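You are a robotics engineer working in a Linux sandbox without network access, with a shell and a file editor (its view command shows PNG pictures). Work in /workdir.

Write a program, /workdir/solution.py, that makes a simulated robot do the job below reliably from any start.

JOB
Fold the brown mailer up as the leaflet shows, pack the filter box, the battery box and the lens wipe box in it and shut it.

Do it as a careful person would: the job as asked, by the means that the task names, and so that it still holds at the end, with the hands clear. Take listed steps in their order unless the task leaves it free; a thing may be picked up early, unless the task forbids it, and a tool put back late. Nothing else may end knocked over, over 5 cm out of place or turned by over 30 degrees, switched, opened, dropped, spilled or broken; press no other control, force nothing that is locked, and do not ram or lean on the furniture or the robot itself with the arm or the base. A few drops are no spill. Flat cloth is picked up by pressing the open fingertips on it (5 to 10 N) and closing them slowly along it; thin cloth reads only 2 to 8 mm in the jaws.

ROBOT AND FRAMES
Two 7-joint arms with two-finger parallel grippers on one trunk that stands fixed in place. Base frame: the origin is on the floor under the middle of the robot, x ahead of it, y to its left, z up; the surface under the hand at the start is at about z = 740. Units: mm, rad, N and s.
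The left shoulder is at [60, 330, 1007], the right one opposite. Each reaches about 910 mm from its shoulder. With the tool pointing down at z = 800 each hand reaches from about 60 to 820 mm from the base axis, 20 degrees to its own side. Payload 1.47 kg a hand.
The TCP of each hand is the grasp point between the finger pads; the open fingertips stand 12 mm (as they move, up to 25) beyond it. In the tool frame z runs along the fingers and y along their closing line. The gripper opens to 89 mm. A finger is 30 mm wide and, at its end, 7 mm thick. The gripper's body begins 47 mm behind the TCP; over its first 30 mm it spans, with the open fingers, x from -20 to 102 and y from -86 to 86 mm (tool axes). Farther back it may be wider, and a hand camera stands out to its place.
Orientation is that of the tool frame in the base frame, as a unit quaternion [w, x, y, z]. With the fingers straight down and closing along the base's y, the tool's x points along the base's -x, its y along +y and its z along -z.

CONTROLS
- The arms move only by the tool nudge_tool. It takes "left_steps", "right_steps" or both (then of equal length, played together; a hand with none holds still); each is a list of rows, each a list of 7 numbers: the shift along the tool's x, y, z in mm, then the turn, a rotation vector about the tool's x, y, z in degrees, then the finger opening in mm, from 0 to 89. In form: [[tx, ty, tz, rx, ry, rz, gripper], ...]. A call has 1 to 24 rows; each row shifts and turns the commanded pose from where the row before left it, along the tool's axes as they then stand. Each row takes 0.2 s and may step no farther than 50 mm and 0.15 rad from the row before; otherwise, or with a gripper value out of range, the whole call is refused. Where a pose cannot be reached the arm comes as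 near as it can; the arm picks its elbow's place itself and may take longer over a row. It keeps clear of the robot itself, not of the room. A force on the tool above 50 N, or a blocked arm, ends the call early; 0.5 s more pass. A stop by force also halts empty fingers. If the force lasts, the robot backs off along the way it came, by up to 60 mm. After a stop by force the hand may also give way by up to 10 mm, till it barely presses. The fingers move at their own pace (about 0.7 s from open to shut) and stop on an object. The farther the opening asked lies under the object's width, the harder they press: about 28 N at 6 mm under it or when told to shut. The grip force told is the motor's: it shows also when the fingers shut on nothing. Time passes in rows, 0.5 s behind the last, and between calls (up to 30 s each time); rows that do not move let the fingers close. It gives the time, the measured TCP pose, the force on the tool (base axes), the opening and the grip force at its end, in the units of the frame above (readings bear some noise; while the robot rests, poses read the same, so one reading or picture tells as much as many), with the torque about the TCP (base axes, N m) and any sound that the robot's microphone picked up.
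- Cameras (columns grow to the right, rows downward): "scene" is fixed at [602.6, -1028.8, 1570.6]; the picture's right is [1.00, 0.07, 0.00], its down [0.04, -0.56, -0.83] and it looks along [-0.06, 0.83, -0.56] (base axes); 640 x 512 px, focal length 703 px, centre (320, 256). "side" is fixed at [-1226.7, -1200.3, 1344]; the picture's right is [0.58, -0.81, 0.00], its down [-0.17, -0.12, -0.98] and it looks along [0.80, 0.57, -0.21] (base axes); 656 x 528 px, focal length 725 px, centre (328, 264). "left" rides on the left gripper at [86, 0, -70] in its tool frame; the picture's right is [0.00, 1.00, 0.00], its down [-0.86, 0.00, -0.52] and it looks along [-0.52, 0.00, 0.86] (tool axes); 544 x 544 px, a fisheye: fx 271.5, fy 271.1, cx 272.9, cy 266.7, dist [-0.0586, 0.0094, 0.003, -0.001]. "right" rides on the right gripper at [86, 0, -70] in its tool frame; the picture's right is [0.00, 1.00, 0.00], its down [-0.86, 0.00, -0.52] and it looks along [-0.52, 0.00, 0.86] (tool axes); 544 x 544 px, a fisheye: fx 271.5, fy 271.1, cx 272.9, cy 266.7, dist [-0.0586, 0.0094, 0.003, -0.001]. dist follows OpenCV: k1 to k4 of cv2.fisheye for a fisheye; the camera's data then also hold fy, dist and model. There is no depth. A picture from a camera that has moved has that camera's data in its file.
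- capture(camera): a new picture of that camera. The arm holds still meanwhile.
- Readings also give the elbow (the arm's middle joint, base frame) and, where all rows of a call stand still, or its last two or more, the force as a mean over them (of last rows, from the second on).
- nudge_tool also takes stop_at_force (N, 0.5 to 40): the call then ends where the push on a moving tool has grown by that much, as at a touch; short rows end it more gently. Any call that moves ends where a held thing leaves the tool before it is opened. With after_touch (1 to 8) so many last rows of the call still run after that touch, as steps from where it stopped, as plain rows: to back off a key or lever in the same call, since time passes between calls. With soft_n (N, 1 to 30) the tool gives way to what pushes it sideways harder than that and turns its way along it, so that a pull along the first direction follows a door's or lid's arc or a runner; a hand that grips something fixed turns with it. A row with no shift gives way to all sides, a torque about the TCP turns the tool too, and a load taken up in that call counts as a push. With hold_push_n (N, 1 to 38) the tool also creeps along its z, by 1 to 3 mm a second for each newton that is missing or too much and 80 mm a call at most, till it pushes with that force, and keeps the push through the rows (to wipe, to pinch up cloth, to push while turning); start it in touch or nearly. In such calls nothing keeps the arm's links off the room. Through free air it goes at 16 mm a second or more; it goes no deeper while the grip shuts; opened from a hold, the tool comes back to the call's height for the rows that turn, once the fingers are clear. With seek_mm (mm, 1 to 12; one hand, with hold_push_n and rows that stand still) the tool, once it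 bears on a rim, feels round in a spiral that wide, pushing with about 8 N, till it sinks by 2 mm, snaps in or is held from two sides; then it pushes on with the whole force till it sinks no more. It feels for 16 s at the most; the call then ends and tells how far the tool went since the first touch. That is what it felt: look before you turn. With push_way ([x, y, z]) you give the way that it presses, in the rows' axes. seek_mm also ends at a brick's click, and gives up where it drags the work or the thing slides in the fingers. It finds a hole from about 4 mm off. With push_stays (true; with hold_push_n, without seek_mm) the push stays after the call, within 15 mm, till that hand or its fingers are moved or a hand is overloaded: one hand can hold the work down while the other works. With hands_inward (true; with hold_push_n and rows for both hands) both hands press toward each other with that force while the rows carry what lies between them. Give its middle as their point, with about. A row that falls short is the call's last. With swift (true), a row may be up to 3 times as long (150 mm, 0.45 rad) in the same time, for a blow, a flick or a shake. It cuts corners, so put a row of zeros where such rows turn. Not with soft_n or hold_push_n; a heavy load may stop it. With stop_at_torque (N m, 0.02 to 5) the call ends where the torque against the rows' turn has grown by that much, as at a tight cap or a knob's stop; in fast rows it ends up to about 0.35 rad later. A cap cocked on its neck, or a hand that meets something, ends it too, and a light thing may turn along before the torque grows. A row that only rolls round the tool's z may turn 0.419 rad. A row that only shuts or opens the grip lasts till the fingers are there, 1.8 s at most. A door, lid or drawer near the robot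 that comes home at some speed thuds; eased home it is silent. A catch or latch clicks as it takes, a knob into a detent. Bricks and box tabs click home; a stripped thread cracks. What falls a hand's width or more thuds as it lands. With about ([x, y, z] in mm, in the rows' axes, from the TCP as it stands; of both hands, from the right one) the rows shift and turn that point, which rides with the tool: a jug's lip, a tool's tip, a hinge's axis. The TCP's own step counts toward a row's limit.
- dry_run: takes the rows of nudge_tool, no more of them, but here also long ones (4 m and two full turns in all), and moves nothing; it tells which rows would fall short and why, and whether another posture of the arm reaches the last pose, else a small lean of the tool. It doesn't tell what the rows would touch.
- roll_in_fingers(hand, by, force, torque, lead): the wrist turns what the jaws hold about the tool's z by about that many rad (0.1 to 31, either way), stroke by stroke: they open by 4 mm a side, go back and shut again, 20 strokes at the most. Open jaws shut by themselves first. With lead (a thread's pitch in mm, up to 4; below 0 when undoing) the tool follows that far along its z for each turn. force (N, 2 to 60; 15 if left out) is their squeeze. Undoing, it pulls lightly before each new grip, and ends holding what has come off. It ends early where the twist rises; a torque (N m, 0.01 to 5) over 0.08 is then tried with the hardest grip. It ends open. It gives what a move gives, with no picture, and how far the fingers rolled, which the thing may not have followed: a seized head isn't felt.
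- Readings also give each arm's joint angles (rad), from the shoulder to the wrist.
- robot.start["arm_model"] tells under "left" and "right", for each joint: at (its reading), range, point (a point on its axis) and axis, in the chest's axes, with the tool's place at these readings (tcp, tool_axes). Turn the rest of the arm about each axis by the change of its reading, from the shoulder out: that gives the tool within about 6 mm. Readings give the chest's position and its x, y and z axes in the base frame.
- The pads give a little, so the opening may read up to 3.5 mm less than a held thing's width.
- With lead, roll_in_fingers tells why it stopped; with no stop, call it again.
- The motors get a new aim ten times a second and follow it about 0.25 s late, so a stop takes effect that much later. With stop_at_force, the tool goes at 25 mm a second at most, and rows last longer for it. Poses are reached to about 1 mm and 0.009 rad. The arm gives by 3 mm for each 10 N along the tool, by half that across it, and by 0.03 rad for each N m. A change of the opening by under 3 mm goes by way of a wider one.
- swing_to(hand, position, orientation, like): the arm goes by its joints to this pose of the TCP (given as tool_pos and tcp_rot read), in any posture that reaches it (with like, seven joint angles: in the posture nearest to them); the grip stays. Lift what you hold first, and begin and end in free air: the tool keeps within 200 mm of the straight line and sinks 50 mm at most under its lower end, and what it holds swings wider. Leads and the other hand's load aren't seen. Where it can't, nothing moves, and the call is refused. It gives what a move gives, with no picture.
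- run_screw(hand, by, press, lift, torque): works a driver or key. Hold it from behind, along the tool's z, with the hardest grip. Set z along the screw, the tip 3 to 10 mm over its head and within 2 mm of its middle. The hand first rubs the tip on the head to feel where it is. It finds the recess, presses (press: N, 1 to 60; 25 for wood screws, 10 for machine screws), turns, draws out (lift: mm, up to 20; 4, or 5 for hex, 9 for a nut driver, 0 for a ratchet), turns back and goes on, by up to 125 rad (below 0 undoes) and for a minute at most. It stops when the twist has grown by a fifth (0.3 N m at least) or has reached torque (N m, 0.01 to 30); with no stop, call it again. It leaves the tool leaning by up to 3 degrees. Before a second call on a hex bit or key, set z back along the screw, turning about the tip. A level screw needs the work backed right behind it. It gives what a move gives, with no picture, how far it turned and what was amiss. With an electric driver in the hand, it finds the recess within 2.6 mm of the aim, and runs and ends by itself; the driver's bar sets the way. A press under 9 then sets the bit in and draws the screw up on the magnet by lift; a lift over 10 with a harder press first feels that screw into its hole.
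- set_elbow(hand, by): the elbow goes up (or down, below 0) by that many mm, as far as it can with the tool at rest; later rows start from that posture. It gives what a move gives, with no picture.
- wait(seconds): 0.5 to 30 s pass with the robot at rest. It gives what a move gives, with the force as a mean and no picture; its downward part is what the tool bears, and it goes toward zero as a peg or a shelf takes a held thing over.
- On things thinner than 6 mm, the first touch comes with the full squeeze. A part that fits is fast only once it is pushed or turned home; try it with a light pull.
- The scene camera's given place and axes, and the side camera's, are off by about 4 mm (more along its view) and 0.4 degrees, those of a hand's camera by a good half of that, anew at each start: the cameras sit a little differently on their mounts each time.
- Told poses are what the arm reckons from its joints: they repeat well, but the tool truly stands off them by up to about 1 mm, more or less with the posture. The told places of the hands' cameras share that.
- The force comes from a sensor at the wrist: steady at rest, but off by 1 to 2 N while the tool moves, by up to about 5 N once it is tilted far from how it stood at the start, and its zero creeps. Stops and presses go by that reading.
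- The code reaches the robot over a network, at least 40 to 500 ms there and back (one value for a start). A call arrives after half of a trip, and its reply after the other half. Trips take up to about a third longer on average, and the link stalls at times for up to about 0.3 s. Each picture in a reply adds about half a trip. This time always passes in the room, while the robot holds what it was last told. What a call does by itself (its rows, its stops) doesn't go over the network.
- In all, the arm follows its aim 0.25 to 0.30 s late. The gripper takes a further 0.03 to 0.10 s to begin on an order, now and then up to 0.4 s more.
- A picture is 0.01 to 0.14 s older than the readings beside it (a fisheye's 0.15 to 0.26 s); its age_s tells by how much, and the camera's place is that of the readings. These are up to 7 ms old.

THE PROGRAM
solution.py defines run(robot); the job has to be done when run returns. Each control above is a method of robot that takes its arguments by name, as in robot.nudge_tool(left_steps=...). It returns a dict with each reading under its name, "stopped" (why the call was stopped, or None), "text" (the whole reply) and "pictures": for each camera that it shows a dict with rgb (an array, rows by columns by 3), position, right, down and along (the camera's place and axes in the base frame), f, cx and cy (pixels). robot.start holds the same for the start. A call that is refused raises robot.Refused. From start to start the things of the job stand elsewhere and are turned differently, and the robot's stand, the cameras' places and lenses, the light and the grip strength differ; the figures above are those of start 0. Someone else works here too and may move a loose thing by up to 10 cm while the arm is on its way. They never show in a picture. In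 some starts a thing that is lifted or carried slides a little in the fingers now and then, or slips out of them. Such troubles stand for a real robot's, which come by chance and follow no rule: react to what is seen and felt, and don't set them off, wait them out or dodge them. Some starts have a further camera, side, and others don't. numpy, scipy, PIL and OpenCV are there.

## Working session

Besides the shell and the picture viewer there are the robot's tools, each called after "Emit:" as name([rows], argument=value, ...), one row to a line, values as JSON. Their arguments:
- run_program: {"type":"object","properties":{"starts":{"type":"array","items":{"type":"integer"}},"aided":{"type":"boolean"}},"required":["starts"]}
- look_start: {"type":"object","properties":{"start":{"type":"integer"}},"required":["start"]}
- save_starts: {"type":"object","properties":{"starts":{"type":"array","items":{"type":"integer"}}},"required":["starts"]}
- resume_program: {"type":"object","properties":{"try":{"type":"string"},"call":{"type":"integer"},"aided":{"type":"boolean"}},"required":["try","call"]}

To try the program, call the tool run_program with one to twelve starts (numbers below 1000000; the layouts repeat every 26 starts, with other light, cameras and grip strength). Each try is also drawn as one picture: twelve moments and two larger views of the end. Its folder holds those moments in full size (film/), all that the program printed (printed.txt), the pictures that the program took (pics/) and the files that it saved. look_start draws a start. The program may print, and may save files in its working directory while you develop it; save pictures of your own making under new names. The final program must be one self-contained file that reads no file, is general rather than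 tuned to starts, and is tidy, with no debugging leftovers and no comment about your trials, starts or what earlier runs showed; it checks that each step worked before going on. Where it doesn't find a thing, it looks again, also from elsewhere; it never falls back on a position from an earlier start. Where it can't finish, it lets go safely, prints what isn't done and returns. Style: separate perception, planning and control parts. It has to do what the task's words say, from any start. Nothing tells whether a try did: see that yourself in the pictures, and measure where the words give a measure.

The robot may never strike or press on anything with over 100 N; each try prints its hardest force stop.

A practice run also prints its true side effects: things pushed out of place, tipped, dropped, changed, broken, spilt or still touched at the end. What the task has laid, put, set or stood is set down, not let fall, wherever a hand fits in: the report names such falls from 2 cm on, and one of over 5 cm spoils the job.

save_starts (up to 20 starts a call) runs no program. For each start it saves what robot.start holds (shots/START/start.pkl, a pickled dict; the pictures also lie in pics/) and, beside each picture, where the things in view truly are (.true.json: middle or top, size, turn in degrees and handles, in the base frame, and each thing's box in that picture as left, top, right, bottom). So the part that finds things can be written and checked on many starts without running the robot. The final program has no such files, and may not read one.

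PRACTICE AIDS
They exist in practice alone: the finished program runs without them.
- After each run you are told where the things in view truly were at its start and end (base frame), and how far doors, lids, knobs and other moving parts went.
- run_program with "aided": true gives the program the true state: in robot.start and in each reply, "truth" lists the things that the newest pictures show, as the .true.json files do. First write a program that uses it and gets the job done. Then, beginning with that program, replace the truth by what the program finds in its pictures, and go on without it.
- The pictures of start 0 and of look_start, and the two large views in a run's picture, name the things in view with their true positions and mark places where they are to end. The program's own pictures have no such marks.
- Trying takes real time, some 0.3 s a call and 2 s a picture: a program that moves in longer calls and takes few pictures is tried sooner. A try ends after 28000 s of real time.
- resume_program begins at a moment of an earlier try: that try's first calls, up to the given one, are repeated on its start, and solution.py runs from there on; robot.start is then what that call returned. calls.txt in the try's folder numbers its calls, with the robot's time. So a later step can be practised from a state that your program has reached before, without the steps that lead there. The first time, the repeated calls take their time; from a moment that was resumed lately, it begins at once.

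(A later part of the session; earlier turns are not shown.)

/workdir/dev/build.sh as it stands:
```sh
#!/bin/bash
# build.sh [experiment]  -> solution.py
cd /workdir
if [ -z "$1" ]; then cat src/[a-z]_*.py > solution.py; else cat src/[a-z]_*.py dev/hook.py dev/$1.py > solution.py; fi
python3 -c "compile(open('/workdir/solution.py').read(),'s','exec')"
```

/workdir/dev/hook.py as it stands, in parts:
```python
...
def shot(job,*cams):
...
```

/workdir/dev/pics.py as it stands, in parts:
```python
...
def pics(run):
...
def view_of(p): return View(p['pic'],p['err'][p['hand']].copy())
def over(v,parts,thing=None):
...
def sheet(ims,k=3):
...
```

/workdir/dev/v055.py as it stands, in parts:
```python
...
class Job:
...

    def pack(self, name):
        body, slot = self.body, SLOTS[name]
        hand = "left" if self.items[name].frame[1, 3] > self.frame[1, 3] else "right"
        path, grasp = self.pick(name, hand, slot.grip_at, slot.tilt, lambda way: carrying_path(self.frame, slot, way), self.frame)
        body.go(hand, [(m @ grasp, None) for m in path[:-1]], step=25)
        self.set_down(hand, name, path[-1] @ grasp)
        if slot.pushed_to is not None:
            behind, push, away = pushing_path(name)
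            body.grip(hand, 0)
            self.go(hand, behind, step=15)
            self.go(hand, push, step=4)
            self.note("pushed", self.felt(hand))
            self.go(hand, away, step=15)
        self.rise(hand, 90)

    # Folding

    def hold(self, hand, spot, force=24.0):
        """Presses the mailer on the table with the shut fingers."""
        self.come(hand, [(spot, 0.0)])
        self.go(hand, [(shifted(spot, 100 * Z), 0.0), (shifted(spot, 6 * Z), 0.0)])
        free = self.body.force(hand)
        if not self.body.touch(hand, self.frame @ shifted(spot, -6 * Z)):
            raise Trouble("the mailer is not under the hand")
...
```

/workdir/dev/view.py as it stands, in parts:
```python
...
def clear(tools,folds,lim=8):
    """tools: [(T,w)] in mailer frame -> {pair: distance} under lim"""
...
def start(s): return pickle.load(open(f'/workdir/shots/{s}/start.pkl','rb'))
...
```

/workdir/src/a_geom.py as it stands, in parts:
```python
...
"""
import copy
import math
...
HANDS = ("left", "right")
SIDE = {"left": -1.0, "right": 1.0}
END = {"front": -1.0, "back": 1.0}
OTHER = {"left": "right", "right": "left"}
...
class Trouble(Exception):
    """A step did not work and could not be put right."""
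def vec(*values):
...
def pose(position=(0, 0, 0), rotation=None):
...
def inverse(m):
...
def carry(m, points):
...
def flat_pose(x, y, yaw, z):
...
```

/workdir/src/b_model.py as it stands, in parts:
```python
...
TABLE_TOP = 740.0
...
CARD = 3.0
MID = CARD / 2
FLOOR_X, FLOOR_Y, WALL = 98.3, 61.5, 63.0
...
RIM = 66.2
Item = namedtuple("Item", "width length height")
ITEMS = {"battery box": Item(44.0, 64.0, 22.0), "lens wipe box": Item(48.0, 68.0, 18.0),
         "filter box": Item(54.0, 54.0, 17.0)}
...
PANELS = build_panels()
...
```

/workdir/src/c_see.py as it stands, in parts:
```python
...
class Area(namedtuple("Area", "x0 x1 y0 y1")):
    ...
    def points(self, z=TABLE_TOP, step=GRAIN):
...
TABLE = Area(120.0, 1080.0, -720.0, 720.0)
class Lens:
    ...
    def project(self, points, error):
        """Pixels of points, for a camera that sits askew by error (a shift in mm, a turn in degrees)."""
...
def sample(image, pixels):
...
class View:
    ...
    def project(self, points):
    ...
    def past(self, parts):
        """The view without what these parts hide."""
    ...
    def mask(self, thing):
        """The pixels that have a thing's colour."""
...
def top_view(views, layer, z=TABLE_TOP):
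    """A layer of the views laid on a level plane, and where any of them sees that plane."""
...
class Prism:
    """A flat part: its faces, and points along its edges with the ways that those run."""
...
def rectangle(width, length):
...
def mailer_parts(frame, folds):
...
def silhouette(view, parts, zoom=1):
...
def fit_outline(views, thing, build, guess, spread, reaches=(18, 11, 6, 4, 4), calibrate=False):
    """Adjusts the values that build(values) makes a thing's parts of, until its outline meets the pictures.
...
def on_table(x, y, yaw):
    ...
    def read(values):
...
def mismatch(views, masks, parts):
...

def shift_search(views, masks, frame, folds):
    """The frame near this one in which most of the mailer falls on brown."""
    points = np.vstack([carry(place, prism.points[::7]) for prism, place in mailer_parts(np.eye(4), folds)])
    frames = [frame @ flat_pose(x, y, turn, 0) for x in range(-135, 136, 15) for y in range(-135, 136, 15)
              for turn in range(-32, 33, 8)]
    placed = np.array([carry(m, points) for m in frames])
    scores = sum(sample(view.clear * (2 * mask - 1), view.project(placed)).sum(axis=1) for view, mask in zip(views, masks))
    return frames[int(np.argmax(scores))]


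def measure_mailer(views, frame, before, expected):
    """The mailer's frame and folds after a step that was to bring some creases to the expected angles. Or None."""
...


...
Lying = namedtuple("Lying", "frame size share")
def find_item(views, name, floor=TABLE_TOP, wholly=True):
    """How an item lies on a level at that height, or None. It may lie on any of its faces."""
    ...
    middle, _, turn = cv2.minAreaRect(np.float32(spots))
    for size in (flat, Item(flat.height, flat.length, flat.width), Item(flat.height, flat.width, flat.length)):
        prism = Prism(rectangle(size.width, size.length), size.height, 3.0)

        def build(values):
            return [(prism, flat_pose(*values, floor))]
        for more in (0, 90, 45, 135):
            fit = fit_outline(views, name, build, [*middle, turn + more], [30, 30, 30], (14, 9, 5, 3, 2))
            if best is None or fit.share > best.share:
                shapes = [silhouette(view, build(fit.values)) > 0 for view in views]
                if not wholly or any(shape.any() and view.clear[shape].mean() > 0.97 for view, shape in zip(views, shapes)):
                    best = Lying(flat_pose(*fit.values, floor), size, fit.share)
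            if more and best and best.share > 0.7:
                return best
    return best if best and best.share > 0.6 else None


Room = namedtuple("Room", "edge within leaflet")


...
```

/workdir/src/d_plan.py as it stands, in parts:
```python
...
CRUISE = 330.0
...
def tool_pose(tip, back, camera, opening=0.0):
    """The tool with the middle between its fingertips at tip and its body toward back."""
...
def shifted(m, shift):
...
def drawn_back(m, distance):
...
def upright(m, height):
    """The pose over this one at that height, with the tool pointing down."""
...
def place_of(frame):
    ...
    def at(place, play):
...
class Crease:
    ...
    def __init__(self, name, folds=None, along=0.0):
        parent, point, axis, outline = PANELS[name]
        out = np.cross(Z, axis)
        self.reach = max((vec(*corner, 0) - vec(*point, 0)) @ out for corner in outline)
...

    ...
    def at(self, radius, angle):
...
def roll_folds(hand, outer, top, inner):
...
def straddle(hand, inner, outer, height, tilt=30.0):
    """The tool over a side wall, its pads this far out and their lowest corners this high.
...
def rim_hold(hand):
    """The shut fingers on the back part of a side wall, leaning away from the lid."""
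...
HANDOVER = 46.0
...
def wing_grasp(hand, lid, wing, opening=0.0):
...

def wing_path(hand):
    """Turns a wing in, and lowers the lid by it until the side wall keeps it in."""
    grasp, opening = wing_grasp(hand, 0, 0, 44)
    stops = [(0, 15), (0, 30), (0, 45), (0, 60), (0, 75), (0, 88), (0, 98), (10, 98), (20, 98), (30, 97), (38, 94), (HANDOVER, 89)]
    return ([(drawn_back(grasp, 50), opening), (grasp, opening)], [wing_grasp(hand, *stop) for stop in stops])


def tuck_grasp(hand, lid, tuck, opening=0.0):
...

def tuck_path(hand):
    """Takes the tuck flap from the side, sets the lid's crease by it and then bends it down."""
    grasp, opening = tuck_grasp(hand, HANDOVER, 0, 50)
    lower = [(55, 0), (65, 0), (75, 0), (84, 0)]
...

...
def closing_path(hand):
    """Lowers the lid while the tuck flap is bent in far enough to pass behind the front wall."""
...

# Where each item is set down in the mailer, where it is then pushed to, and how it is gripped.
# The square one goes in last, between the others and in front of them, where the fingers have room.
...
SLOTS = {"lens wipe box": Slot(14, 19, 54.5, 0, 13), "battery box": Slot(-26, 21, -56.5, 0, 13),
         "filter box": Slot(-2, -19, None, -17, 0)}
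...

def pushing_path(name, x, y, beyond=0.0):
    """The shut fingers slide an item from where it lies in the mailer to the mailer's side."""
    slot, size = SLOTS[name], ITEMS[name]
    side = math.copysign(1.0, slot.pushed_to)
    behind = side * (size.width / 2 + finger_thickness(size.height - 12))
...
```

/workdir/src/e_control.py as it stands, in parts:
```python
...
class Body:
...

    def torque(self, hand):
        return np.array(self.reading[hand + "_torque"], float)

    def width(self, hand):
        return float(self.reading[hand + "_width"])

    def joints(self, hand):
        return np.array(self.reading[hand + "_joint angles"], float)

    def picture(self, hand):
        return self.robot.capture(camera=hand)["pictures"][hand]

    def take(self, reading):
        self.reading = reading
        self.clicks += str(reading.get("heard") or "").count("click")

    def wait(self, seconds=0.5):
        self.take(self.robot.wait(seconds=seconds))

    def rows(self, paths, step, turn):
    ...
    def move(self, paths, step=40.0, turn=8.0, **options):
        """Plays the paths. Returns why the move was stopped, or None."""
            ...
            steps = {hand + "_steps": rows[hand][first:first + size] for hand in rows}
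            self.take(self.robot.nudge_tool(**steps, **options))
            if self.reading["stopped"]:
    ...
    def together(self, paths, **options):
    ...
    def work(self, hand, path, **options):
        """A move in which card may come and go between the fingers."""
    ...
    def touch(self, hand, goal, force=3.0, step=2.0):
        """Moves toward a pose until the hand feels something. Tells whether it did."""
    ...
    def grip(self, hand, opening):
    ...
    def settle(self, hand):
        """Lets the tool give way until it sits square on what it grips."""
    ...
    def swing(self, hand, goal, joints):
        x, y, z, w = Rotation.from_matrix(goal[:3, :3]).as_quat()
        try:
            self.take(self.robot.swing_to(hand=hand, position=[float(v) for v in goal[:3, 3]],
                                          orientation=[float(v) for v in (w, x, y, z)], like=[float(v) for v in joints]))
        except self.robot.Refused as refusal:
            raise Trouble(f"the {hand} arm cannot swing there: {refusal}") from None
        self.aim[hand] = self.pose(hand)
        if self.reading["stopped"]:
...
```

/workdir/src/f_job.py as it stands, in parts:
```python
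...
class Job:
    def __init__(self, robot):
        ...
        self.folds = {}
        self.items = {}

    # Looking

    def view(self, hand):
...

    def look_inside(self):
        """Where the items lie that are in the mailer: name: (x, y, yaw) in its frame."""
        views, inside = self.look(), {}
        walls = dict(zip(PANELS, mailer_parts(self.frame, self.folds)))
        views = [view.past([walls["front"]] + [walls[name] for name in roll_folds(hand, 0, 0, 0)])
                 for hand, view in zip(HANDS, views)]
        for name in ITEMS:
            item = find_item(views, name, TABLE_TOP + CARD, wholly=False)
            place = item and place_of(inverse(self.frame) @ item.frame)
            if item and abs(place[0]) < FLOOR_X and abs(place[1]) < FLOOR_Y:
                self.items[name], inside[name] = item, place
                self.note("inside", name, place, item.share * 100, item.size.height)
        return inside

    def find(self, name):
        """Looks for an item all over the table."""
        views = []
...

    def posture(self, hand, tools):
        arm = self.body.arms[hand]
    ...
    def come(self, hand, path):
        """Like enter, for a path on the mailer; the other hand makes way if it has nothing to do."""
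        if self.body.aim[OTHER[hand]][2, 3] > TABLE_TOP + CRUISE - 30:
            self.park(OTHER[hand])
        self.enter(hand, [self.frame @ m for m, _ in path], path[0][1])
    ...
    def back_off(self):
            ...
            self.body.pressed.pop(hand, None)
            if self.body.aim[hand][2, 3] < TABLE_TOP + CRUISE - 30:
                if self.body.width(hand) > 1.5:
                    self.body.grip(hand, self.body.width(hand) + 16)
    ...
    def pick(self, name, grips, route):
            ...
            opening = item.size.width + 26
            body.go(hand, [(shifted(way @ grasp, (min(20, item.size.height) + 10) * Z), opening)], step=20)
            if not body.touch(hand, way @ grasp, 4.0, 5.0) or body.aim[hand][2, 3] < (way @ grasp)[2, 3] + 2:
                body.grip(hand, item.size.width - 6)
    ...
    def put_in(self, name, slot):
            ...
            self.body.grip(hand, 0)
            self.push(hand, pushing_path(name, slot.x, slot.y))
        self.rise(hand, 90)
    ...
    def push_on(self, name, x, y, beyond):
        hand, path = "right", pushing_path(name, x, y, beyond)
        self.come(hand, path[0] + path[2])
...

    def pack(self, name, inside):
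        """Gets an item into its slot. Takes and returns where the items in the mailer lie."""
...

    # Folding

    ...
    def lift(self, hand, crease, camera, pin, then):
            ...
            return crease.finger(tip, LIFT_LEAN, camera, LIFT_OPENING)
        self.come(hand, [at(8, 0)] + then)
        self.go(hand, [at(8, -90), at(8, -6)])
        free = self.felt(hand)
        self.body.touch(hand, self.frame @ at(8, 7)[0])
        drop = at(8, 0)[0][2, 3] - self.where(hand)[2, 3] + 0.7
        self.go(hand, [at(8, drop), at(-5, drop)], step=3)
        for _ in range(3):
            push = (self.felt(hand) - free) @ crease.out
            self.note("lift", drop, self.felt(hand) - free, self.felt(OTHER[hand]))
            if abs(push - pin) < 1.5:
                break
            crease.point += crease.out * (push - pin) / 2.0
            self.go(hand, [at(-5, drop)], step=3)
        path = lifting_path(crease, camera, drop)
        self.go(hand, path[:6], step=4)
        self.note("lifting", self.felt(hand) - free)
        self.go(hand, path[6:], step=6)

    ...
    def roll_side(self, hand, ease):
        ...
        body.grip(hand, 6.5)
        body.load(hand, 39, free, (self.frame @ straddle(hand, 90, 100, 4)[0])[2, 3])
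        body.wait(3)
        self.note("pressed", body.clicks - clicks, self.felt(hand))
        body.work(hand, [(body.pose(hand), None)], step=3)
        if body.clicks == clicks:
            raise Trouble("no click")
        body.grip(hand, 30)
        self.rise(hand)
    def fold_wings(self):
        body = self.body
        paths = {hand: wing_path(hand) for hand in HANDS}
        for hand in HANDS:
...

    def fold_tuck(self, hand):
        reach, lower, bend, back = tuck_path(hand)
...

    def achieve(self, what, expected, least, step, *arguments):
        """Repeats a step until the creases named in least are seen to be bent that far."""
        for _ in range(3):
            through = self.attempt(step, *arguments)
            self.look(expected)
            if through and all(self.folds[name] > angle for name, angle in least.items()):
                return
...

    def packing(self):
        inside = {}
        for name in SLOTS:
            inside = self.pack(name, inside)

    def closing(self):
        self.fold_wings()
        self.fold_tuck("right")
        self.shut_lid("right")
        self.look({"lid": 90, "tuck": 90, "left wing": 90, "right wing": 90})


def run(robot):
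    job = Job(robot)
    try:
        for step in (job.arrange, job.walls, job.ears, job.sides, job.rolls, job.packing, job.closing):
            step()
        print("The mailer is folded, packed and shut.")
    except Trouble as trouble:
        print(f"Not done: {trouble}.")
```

View /workdir/pics/a.png

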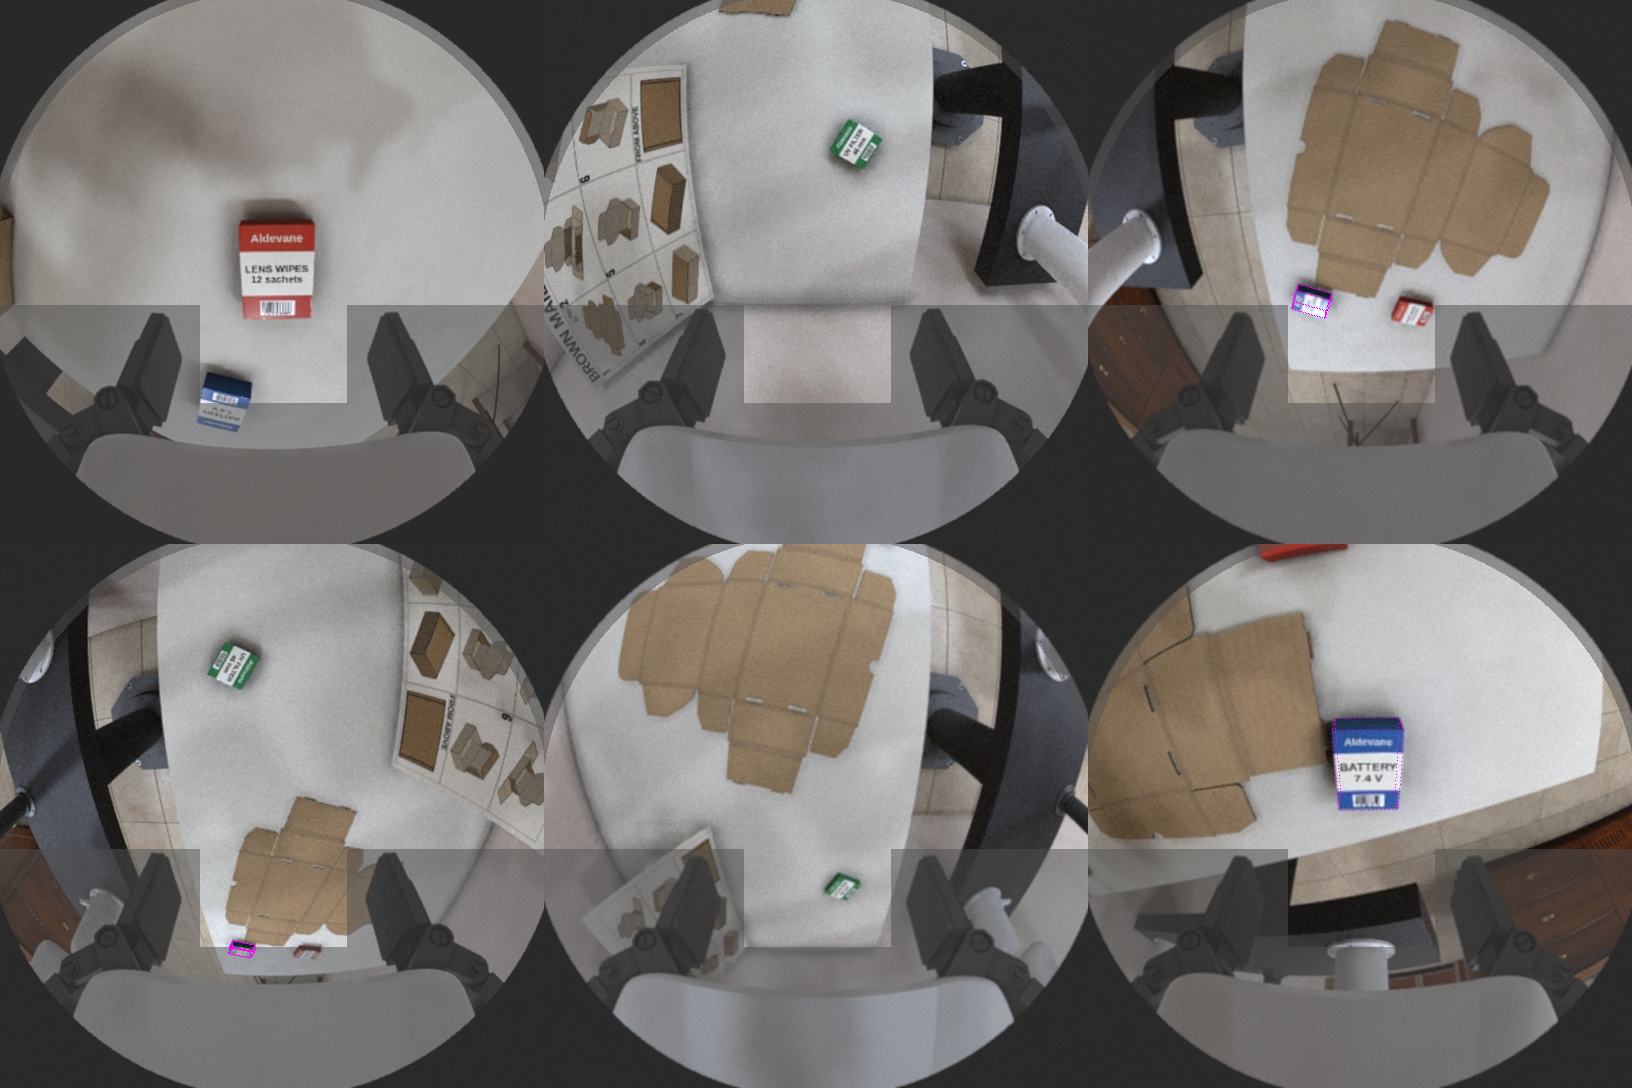

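```bash
cd /workdir && cat > /tmp/c8.py <<'E'
exec(open('/workdir/dev/pics.py').read())
np.set_printoptions(precision=2,suppress=True)
P=[p for p in pics('057_start4') if p['call']==298]; V=[view_of(p) for p in P]; name='lens wipe box'
colour,_=top_view(V,lambda v:v.mask(name),753); amount=cv2.boxFilter(colour,-1,(19,19),normalize=False)*16
pts=TABLE.points()[...,:2]; print(amount.max(),pts[amount>=.95*amount.max()].mean(0), pts[amount>=.95*amount.max()].std(0))
v=V[0]; print(v.rgb[238,250],v.rgb[305,250],v.rgb[300,530],v.rgb[200,200])
spots=pts[(colour>.4)&(np.linalg.norm(pts-pts[amount>=.95*amount.max()].mean(0),axis=2)<62)]; print(len(spots),cv2.minAreaRect(np.float32(spots)) if len(spots) else None)
prism=Prism(rectangle(48,68),18,3.0)
f=fit_outline(V,name,lambda v:[(prism,flat_pose(*v,740))],[739,-357,-53],[30,30,30],(14,9,5,3,2)); print(f)
sheet([over(v,[],name)],1)
E
python3 /tmp/c8.py
```

```text
1290.1875 [ 742.86 -356.  ] [2.8  3.02]
[0.81 0.3  0.24] [1.01 0.58 0.58] [0.83 0.75 0.72] [1.   0.99 0.98]
85 ((740.1207885742188, -355.3154296875), (70.45394897460938, 48.82622146606445), 34.99201965332031)
Fit(values=array([ 739.41, -357.  ,  -53.52]), share=0.5978260869565217, count=55)
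```

```bash
cd /workdir && python3 - <<'E'
def sub(p,*pairs):
    s=open(p).read()
    for a,b in pairs:
        assert s.count(a)==1,(p,a[:70],s.count(a))
        s=s.replace(a,b)
    open(p,'w').write(s)
def between(p,a,b,new):
    s=open(p).read(); i=s.index(a); j=s.index(b,i) if b else len(s); open(p,'w').write(s[:i]+new+s[j:])

C='src/c_see.py'
between(C,'def shift_search','def measure_mailer','''def shift_search(views, masks, frame, folds):
    """The frame near this one in which the mailer best covers what is brown."""
    points = np.vstack([carry(place, prism.points[::7]) for prism, place in mailer_parts(np.eye(4), folds)])
    frames = [frame @ flat_pose(x, y, turn, 0) for x in range(-135, 136, 15) for y in range(-135, 136, 15)
              for turn in range(-32, 33, 8)]
    placed = np.array([carry(m, points) for m in frames])
    scores = sum(sample(view.clear * (2 * mask - 1), view.project(placed)).sum(axis=1) for view, mask in zip(views, masks))
    return min((frames[i] for i in np.argsort(-scores)[:30]), key=lambda m: mismatch(views, masks, mailer_parts(m, folds)))


''')
between(C,'    for size in (flat, Item(flat.height','Room = ','''    for size in (flat, Item(flat.height, flat.length, flat.width), Item(flat.height, flat.width, flat.length)):
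        prism = Prism(rectangle(size.width, size.length), size.height, 3.0)

        def build(values):
            return [(prism, flat_pose(*values, floor))]
        for more in (0, 90, 45, 135):
            fit = fit_outline(views, name, build, [*middle, turn + more], [30, 30, 30], (14, 9, 5, 3, 2))
            share = fit.share - 0.15 * (size != flat)
            if best is None or share > best.share:
                shapes = [silhouette(view, build(fit.values)) > 0 for view in views]
                if not wholly or any(shape.any() and view.clear[shape].mean() > 0.97 for view, shape in zip(views, shapes)):
                    best = Lying(flat_pose(*fit.values, floor), size, share)
            if more and best and best.share > 0.7:
                return best
    return best if best and best.share > 0.5 else None


''')

D='src/d_plan.py'
sub(D,('''def wing_path(hand):
    """Turns a wing in, and lowers the lid by it until the side wall keeps it in."""
    grasp, opening = wing_grasp(hand, 0, 0, 44)''','''def wing_path(hand, lid, wing):
    """Turns a wing in, and lowers the lid by it until the side wall keeps it in."""
    grasp, opening = wing_grasp(hand, lid, wing, 44)'''),
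('''    return ([(drawn_back(grasp, 50), opening), (grasp, opening)], [wing_grasp(hand, *stop) for stop in stops])''',
'''    return ([(drawn_back(grasp, 50), opening), (grasp, opening)],
            [wing_grasp(hand, lowered, max(wing, turned)) for lowered, turned in stops])'''),
('''def tuck_path(hand):''','''def tuck_path(hand, lid, tuck):'''),
('''tuck_grasp(hand, HANDOVER, 0, 50)''','''tuck_grasp(hand, lid, tuck, 50)'''),
('''def pushing_path(name, x, y, beyond=0.0):
    """The shut fingers slide an item from where it lies in the mailer to the mailer's side."""
    slot, size = SLOTS[name], ITEMS[name]
''','''def pushing_path(slot, size, x, y, beyond=0.0):
    """The shut fingers slide an item from where it lies in the mailer to the mailer's side."""
'''),
('''# Where each item is set down''','''def clamp_path(wall):
    """The shut fingers come down outside the front or the back wall and close in until it stands upright."""
    end = END[wall]
    stops = [(20, 130), (20, 50), (-1, 50), (8, 50)]
    return [(tool_pose(vec(0, end * (FLOOR_Y + MID + 15 + gap), z), vec(0, -0.2 * (wall == "front"), 1), end * Y), 0.0)
            for gap, z in stops]


# Where each item is set down'''))

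E='src/e_control.py'
sub(E,('''    def picture(self, hand):
        return self.robot.capture(camera=hand)["pictures"][hand]

    def take(self, reading):
        self.reading = reading
        self.clicks += str(reading.get("heard") or "").count("click")

    def wait(self, seconds=0.5):
        self.take(self.robot.wait(seconds=seconds))
''','''    def holding(self, hand):
        """Whether the fingers have stopped on something thicker than card."""
        return self.width(hand) > max(14.0, self.opening[hand] + 2.0)

    def picture(self, hand):
        return self.robot.capture(camera=hand)["pictures"][hand]

    def call(self, control, **arguments):
        try:
            self.reading = getattr(self.robot, control)(**arguments)
        except self.robot.Refused as refusal:
            self.aim = {hand: self.pose(hand) for hand in HANDS}
            raise Trouble(f"{control} was refused: {refusal}") from None
        self.clicks += str(self.reading.get("heard") or "").count("click")

    def wait(self, seconds):
        self.call("wait", seconds=seconds)
'''),
('self.take(self.robot.nudge_tool(**steps, **options))','self.call("nudge_tool", **steps, **options)'),
('''        x, y, z, w = Rotation.from_matrix(goal[:3, :3]).as_quat()
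        try:
            self.take(self.robot.swing_to(hand=hand, position=[float(v) for v in goal[:3, 3]],
                                          orientation=[float(v) for v in (w, x, y, z)], like=[float(v) for v in joints]))
        except self.robot.Refused as refusal:
            raise Trouble(f"the {hand} arm cannot swing there: {refusal}") from None
''','''        if joints is None:
            raise Trouble(f"the {hand} arm does not reach so far")
        turn = np.roll(Rotation.from_matrix(goal[:3, :3]).as_quat(), 1)
        self.call("swing_to", hand=hand, position=goal[:3, 3].tolist(), orientation=turn.tolist(), like=joints.tolist())
'''),
('''    def torque(self, hand):
        return np.array(self.reading[hand + "_torque"], float)

''',''),
('''    def joints(self, hand):
        return np.array(self.reading[hand + "_joint angles"], float)

''',''))

F='src/f_job.py'
sub(F,('''        self.items = {}

''','''        self.items = {}
        self.inside = {}

'''),
('''            if self.body.aim[hand][2, 3] < TABLE_TOP + CRUISE - 30:
                if self.body.width(hand) > 1.5:''','''            if self.low(hand):
                if self.body.holding(hand):
                    self.body.touch(hand, shifted(self.body.aim[hand], (TABLE_TOP - self.body.aim[hand][2, 3]) * Z), step=5.0)
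                if self.body.width(hand) > 1.5:'''),
('''        if self.body.aim[OTHER[hand]][2, 3] > TABLE_TOP + CRUISE - 30:
''','''        if not self.low(OTHER[hand]):
'''),
('''    def posture(self, hand, tools):''','''    def low(self, hand):
        return self.body.aim[hand][2, 3] < TABLE_TOP + CRUISE - 30

    def posture(self, hand, tools):'''),
('''            body.go(hand, [(shifted(way @ grasp, (min(20, item.size.height) + 10) * Z), opening)], step=20)
''','''            body.go(hand, [(shifted(way @ grasp, 60 * Z), opening)])
'''),
('''            self.push(hand, pushing_path(name, slot.x, slot.y))''','''            self.push(hand, pushing_path(slot, self.items[name].size, slot.x, slot.y))'''),
('''pushing_path(name, x, y, beyond)''','''pushing_path(SLOTS[name], self.items[name].size, x, y, beyond)'''),
('''            through = self.attempt(step, *arguments)
            self.look(expected)
            if through and all(''','''            self.attempt(step, *arguments)
            self.look(expected)
            if all('''),
('''        self.come(hand, [at(8, 0)] + then)
        self.go(hand, [at(8, -90), at(8, -6)])
''','''        self.come(hand, [at(8, 0)] + then)
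        self.go(hand, [at(8, -90)])
        if self.folds.get(crease.name, 0.0) > 22:
            return
        self.go(hand, [at(8, -6)])
'''),
('''        body.load(hand, 39, free, (self.frame @ straddle(hand, 90, 100, 4)[0])[2, 3])
        body.wait(3)
        self.note("pressed", body.clicks - clicks, self.felt(hand))
        body.work(hand, [(body.pose(hand), None)], step=3)
        if body.clicks == clicks:
            raise Trouble("no click")
''','''        for _ in range(3):
            body.load(hand, 39, free, (self.frame @ straddle(hand, 90, 100, 4)[0])[2, 3])
            body.wait(3)
            self.note("pressed", body.clicks - clicks, self.felt(hand))
            body.work(hand, [(body.pose(hand), None)], step=3)
            if body.clicks > clicks:
                break
            body.work(hand, [(shifted(body.aim[hand], 8 * Z), 0.0)], step=3)
            body.settle(hand)
            body.grip(hand, 6.5)
'''))
sub(D,('''        parent, point, axis, outline = PANELS[name]
        out = ''','''        self.name = name
        parent, point, axis, outline = PANELS[name]
        out = '''))
between(F,'    def look_inside','    def find(','''    def look_inside(self):
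        """Notes where the items lie that are in the mailer, in its frame."""
        views = self.look()
        walls = dict(zip(PANELS, mailer_parts(self.frame, self.folds)))
        views = [view.past([walls["front"]] + [walls[name] for name in roll_folds(hand, 0, 0, 0)])
                 for hand, view in zip(HANDS, views)]
        for name in ITEMS:
            item = (find_item(views, name, TABLE_TOP + CARD, wholly=False)
                    or find_item(views, name, TABLE_TOP + CARD + 20, wholly=False))
            if item:
                x, y, _ = place_of(inverse(self.frame) @ item.frame)
                if abs(x) < FLOOR_X - 10 and abs(y) < FLOOR_Y - 8:
                    self.items[name], self.inside[name] = item, (x, y)
                    self.note("inside", name, x, y, item.share * 100, item.size.height)

''')
between(F,'    def pack(','    # Folding','''    def pack(self, name):
        """Gets an item into the mailer and to its place there."""
        slot = SLOTS[name]
        if slot.pushed_to is None:
            gap = [x - math.copysign(self.items[other].size.width / 2, x) for other, (x, _) in self.inside.items()]
            slot = slot._replace(x=float(np.clip(np.mean(gap), -10, 10)))
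        for _ in range(8):
            self.attempt(self.put_in, name, slot)
            self.look_inside()
            if name in self.inside:
                break
            self.find(name)
        else:
            raise Trouble(f"the {name} could not be packed")
        for _ in range(0 if slot.pushed_to is None else 3):
            x, y = self.inside[name]
            short = (slot.pushed_to - x) * math.copysign(1.0, slot.pushed_to)
            if short < 3.0:
                break
            self.attempt(self.push_on, name, x, y, short if short < 8 else 0.0)
            self.look_inside()

''')
sub(F,('''        paths = {hand: wing_path(hand) for hand in HANDS}''','''        paths = {hand: wing_path(hand, self.folds["lid"], self.folds.get(f"{hand} wing", 0.0)) for hand in HANDS}'''))
between(F,'    def fold_tuck','    def achieve','''    def fold_flaps(self, hand):
        """One hand keeps the lid lowered by its wing until the other has taken the tuck flap."""
        lid = self.folds["lid"]
        if lid < HANDOVER - 10:
            self.fold_wings()
            self.let_go(hand)
            lid = HANDOVER
        reach, lower, bend, back = tuck_path(hand, lid, self.folds.get("tuck", 0.0))
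        self.come(hand, reach + lower + bend)
        self.go(hand, reach, step=25)
        self.body.grip(hand, 0)
        self.check_card(hand, "tuck flap")
        if self.low(OTHER[hand]):
            self.let_go(OTHER[hand])
        self.hold(OTHER[hand], rim_hold(OTHER[hand]), 20.0)
        self.overbend(hand, lower, bend[:1])
        self.overbend(hand, bend[1:], back)
        self.let_go(hand)
        self.rise(OTHER[hand])

    def shut_lid(self, hand):
        path = closing_path(hand)
        self.hold(OTHER[hand], rim_hold(OTHER[hand]), 20.0)
        self.come(hand, path)
        self.go(hand, path[:1])
        for stop in path[1:]:
            self.body.work(hand, self.placed([stop]), step=4, turn=3)
            self.note("shut", self.body.width(hand), self.felt(hand))
        spot = tool_pose(vec(0, -42, RIM - 1), Z, SIDE[hand] * X)
        self.body.work(hand, self.placed([(shifted(spot, 6 * Z), 0.0)]), step=4, turn=3)
        self.body.touch(hand, self.frame @ spot, 9.0)
        self.body.wait(6)
        self.note("pressed", self.where(hand)[:3, 3] - spot[:3, 3], self.felt(hand))
        self.rise(hand)
        self.rise(OTHER[hand])

    def square_up(self):
        """Presses the back wall upright again, which shutting the lid may have pushed outward."""
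        paths = {hand: clamp_path(wall) for hand, wall in zip(HANDS, END)}
        for hand in HANDS:
            self.come(hand, paths[hand])
            self.go(hand, paths[hand][:2])
        self.body.move({hand: self.placed(paths[hand][2:3]) for hand in HANDS}, step=2, stop_at_force=12)
        self.note("clamped", *[self.felt(hand) for hand in HANDS])
        self.body.together({hand: self.placed(paths[hand][3:]) for hand in HANDS}, step=3)
        for hand in HANDS:
            self.rise(hand)

''')
between(F,'    def packing',None,'''    def packing(self):
        for name in SLOTS:
            self.pack(name)

    def closing(self):
        wings = {f"{hand} wing": 88 for hand in HANDS}
        self.achieve("lid's flaps", {"lid": 52, "tuck": 48, **wings}, {"lid": 36, "tuck": 30}, self.fold_flaps, "right")
        self.achieve("lid", {"lid": 90, "tuck": 90}, {"lid": 76, "tuck": 76}, self.shut_lid, "right")
        if self.folds["back"] < 87:
            self.attempt(self.square_up)
            self.look({"back": 90})


def run(robot):
    job = Job(robot)
    try:
        for step in (job.arrange, job.walls, job.ears, job.sides, job.rolls, job.packing, job.closing):
            step()
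        print("The mailer is folded, packed and shut.")
    except Trouble as trouble:
        print(f"Not done: {trouble}.")
        with contextlib.suppress(Trouble):
            job.back_off()
''')
sub('src/a_geom.py',('import copy','import contextlib\nimport copy'))
E
cat > dev/x4.py <<'E'

def run(robot):
    job=Job(robot); t=[x for x in robot.start['truth'] if x['name']=='brown mailer']
    job.frame=on_table(488,-31,-86)
    job.folds={"front":90,"back":88,"lid":90,"tuck":90,**{f"{h} {n}":90 for h in HANDS for n in ("front ear","back ear","wing","outer","top","inner")}}
    job.errors={'left':np.array(ERR[0]),'right':np.array(ERR[1])}
    job.look(); job.square_up(); job.look({"back":90}); shot(job,'scene','side')
E
grep survey runs/057_start23/log.txt | tail -1; cat /tmp/c5.py | head -30
```

```text
138.9 #61 survey 348.0 [-1.5 -2.3 -1.2  0.2  0.2 -0.2] [-3.  -0.8 -0.2  0.2  0.1 -0.4] |
exec(open('/workdir/dev/pics.py').read())
import sys,time
P=pics(sys.argv[1]); prev=None
L=[(a,b) for a,b in zip(P,P[1:]) if a['hand']=='left' and b['hand']=='right' and b['call']==a['call']+1]
for (a,b),(c,_) in zip(L,L[1:]):
    if not c['folds']: continue
    V=[view_of(a),view_of(b)]; exp={k:round(v) for k,v in c['folds'].items() if abs(v-a['folds'].get(k,0))>8 or k not in a['folds']}; t0=time.time()
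    r=measure_mailer(V,a['frame'],a['folds'],exp); o=[a['call'],r and max(abs(r[1][k]-c['folds'][k]) for k in c['folds']).round(1),'%.1fs'%(time.time()-t0)]
    r=measure_mailer(V,a['frame']@flat_pose(70,-60,15,0),a['folds'],exp); o+=['moved',r and np.round(apart(r[0],c['frame']),1)]
    if exp and prev:
        r=measure_mailer(prev,a['frame'],a['folds'],exp); o+=['failed step',r and {k:round(r[1][k]) for k in exp}]
    if c['folds'].get('left top',0)>80 and c['folds'].get('lid',0)<20:
        W=dict(zip(PANELS,mailer_parts(c['frame'],c['folds']))); U=[v.past([W['front']]+[W[n] for n in roll_folds(h,0,0,0)]) for h,v in zip(HANDS,V)]
        for n in ITEMS:
            i=find_item(U,n,743,False); t=[x for x in a['truth']+b['truth'] if x['name']==n]
            if i: o+=[n[:3],(i.frame[:2,3]-t[0]['centre'][:2]) if t else '?','%.2f'%i.share,i.size.height]
    prev=V; print(*o,flush=True)
```

```bash
cd /workdir && sed -i '1s/^/ERR=([-1.5,-2.3,-1.2,0.2,0.2,-0.2],[-3.,-0.8,-0.2,0.2,0.1,-0.4])/' dev/x4.py && sed -i '1s/^/\n/' dev/x4.py && dev/build.sh x4 && sed -i 's/^    V=\[view_of(a),view_of(b)\]/    V=[view_of(a),view_of(b)]/' /tmp/c5.py && timeout 550 python3 /tmp/c5.py 057_start23 2>&1 | cut -c1-260
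```

```text
89 0.0 0.3s moved [0. 0.]
117 0.2 0.3s moved [0. 0.] failed step {'back': 1, 'right back ear': -3, 'lid': -2}
142 1.6 0.3s moved [0. 0.] failed step {'left front ear': -1, 'left back ear': -1}
167 1.0 0.3s moved [0. 0.] failed step {'right front ear': 79, 'right back ear': 16}
194 0.8 0.4s moved [0. 0.] failed step {'right outer': 0, 'right top': -5, 'right inner': 7}
221 0.8 0.4s moved [0. 0.] failed step {'left outer': 1, 'left top': -7, 'left inner': 8}
262 4.6 0.4s moved [0. 0.] failed step {'front': 75, 'right front ear': 85, 'back': 69, 'right outer': 42, 'right top': -9, 'right inner': 38}
305 3.1 0.4s moved [0. 0.] failed step {'left outer': 35, 'left top': -14, 'left inner': 36} bat [-1.7 -2.9] 0.97 22.0 len [-1.  -0.2] 0.92 18.0 fil [3.3 0.9] 0.88 17.0
328 0.0 0.3s moved [0. 0.] bat [ 1.1 -6.3] 0.76 22.0 len [ 2.1 -1.4] 0.80 18.0 fil [3.4 1.1] 0.89 17.0
351 0.0 0.3s moved [0. 0.] bat [ 2.6 -0.2] 0.99 22.0 len [ 2.5 -1.2] 0.81 18.0 fil [3.2 0.8] 0.91 17.0
369 0.0 0.3s moved [0. 0.] bat [2.6 0.1] 0.97 22.0 len [ 2.1 -1.9] 0.73 18.0 fil [ 1.3 -0.6] 0.63 17.0
```

Emit:
resume_program(try="057_start23", call=422, aided=true)

```text
start 23: the program ran to its end; ended at 1075 s after 18 calls; force stops 0; side effects: none; picture: runs/058_start23/film.png
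truly, at the start (base frame, mm): brown mailer middle [501.0, 43.0, 741.0], turned -127.0 degrees; filter box middle [488.0, 381.0, 748.0], turned -36.0 degrees; brown mailer inside top [504.0, 41.0, 743.0], turned -127.0 degrees; battery box middle [493.0, -202.0, 751.0], turned -70.0 degrees; lens wipe box middle [404.0, -224.0, 749.0], turned 161.0 degrees; brown mailer left front ear middle [503.0, 196.0, 741.0], turned to -0.0 degrees (shut 90.0, open 0.0); brown mailer front wall middle [428.0, 100.0, 741.0], turned to 0.0 degrees (shut 90.0, open 0.0); brown mailer left outer wall middle [580.0, 146.0, 741.0], turned to 0.0 degrees (shut 90.0, open 0.0); brown mailer left wall top middle [601.0, 174.0, 741.0], turned to 0.0 degrees (shut 90.0, open 0.0); brown mailer left inner wall middle [622.0, 201.0, 741.0], turned to 0.0 degrees (shut 90.0, open 0.0); brown mailer right inner wall middle [380.0, -115.0, 741.0], turned to 0.0 degrees (shut 90.0, open 0.0); brown mailer right wall top middle [401.0, -88.0, 741.0], turned to 0.0 degrees (shut 90.0, open 0.0); brown mailer right back ear middle [499.0, -110.0, 741.0], turned to 0.0 degrees (shut 90.0, open 0.0); brown mailer right outer wall middle [422.0, -60.0, 741.0], turned to 0.0 degrees (shut 90.0, open 0.0); brown mailer right lid wing middle [581.0, -157.0, 741.0], turned to 0.0 degrees (shut 90.0, open 0.0); brown mailer right front ear middle [354.0, 2.0, 741.0], turned to -0.0 degrees (shut 90.0, open 0.0)
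truly, at the end (base frame, mm): brown mailer middle [487.0, -31.0, 741.0], turned -86.0 degrees; brown mailer left wall top middle [481.0, 64.0, 805.0], turned to 86.3 degrees (shut 90.0, open 0.0); brown mailer right wall top middle [493.0, -126.0, 805.0], turned to 86.1 degrees (shut 90.0, open 0.0); brown mailer left lid wing middle [485.0, 57.0, 781.0], turned to 87.9 degrees (shut 90.0, open 0.0); brown mailer right lid wing middle [496.0, -118.0, 781.0], turned to 88.8 degrees (shut 90.0, open 0.0); brown mailer lid middle [492.0, -31.0, 804.0], turned to 93.3 degrees (shut 90.0, open 0.0); brown mailer left outer wall middle [480.0, 67.0, 773.0], turned to 89.6 degrees (shut 90.0, open 0.0); brown mailer left inner wall middle [481.0, 60.0, 774.0], turned to 94.1 degrees (shut 90.0, open 0.0); brown mailer right inner wall middle [492.0, -123.0, 774.0], turned to 93.4 degrees (shut 90.0, open 0.0); brown mailer right outer wall middle [493.0, -130.0, 773.0], turned to 89.6 degrees (shut 90.0, open 0.0); brown mailer tuck flap middle [430.0, -35.0, 776.0], turned to 85.9 degrees (shut 90.0, open 0.0); brown mailer front wall middle [425.0, -35.0, 773.0], turned to 89.5 degrees (shut 90.0, open 0.0); brown mailer back wall middle [550.0, -27.0, 773.0], turned to 86.7 degrees (shut 90.0, open 0.0)
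truly, parts that move: brown mailer left front ear turns from 90 (shut) to 0 (open) degrees: -0 at the start, -2.6 to 148.8 on the way, 89.5 at the end; brown mailer front wall turns from 90 (shut) to 0 (open) degrees: 0 at the start, 0 to 136.4 on the way, 89.5 at the end; brown mailer left outer wall turns from 90 (shut) to 0 (open) degrees: 0 at the start, -0.9 to 90.5 on the way, 89.6 at the end; brown mailer left wall top turns from 90 (shut) to 0 (open) degrees: 0 at the start, -2.7 to 88.2 on the way, 86.3 at the end; brown mailer left inner wall turns from 90 (shut) to 0 (open) degrees: 0 at the start, 0 to 140.6 on the way, 94.1 at the end; brown mailer right inner wall turns from 90 (shut) to 0 (open) degrees: 0 at the start, 0 to 140.4 on the way, 93.4 at the end; brown mailer right wall top turns from 90 (shut) to 0 (open) degrees: 0 at the start, -2.6 to 89 on the way, 86.1 at the end; brown mailer right back ear turns from 90 (shut) to 0 (open) degrees: 0 at the start, -0.8 to 144.2 on the way, 89.5 at the end
```

```bash
cd /workdir && cut -c1-220 runs/058_start23/log.txt; python3 -c "
import cv2,glob
f=sorted(glob.glob('runs/058_start23/pics/*.png')); print(f)
ims=[cv2.resize(cv2.imread(x),(544,544)) for x in f[-4:-1]]
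import numpy as np; cv2.imwrite('pics/a.png',np.hstack(ims))"
```

```text
1037.0 #2 look | Lfe=90 Lin=94 Lout=90 Ltop=87 Lw=88 Rfe=90 Rin=93 Rout=90 Rtop=86 Rw=89 bat=502,28,754_y-87 fil=464,-31,751_y-86 len=508,-82,752_y-86 lid=95 ~=488,-31,741_y-86
      seen [488.1 -31.5 -86.5] f=89 b=83 lid=88 tuck=90 Lfe=90 Lbe=90 Lw=90 Lout=87 Ltop=90 Lin=90 Rfe=90 Rbe=90 Rw=90 Rout=86 Rtop=90 Rin=90
1043.0 #3 enter left 0.2 | Lbe=90 b=85 f=89 tuck=84
1051.0 #5 enter right 1.0 |
1059.2 #8 clamped [-1.6 -4.1  1.7] [0.2 3.8 0.9] | Rbe=90 b=87 bat=500,28,754_y-87 f=90 fil=463,-31,751_y-86 len=506,-82,752_y-86 lid=94 tuck=86 ~=486,-31,741_y-86
   >> left hand out of reach, approached as far as the arm can: row 6 (row 6: the arm would meet the other arm; short by 23.0 mm and 0.017 rad)
1074.4 #16 look | Ltop=86 lid=93 ~=487,-31,741_y-86
      seen [487.1 -31.7 -86.6] f=89 b=85 lid=87 tuck=90 Lfe=90 Lbe=90 Lw=90 Lout=87 Ltop=90 Lin=90 Rfe=90 Rbe=90 Rw=90 Rout=87 Rtop=89 Rin=90
1074.4 #17 pic scene |
1074.4 #18 pic side |
['runs/058_start23/pics/479_right.png', 'runs/058_start23/pics/480_left.png', 'runs/058_start23/pics/481_right.png', 'runs/058_start23/pics/495_left.png', 'runs/058_start23/pics/496_right.png', 'runs/058_start23/pics/497_scene.png', 'runs/058_start23/pics/498_side.png']
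```

View /workdir/pics/a.png

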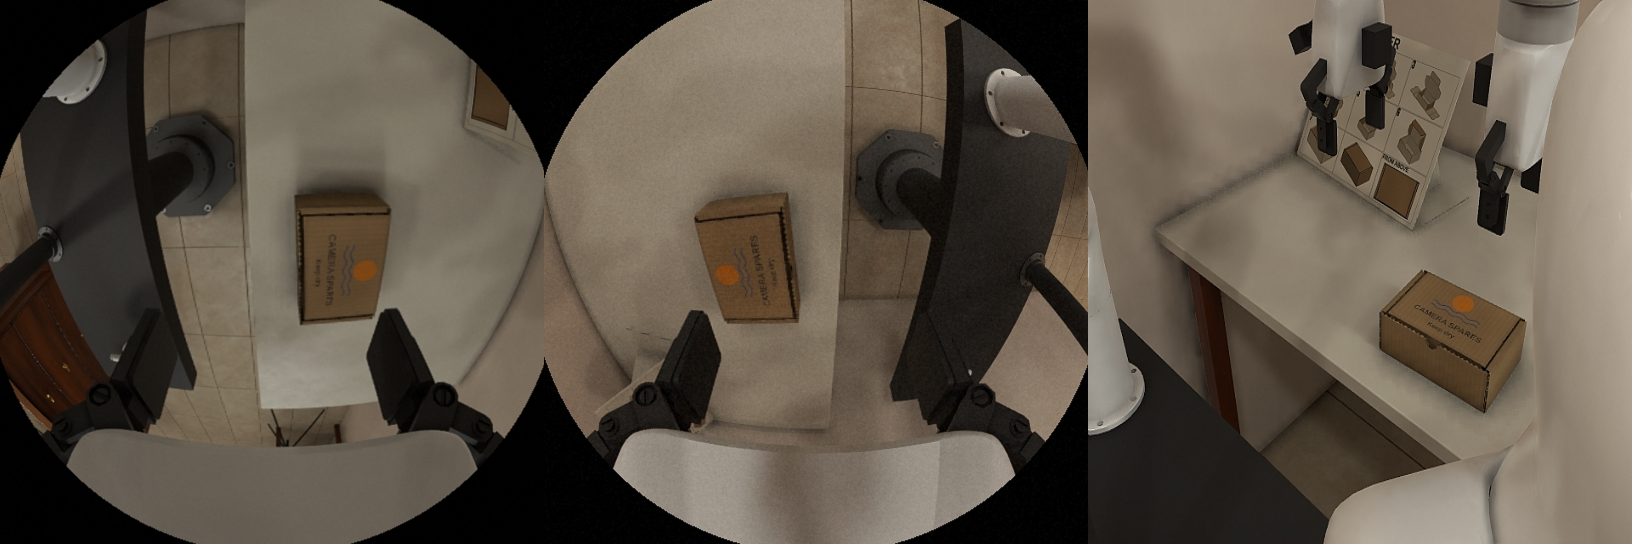

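```bash
cd /workdir && sed -i 's/stops = \[(20, 130), (20, 50), (-1, 50), (8, 50)\]/stops = [(20, 130), (20, 50), (-5, 50), (8, 50)]/' src/d_plan.py && sed -i 's/step=2, stop_at_force=12)/step=2, stop_at_force=9)/' src/f_job.py && dev/build.sh x0
```

```text
(no output)
```

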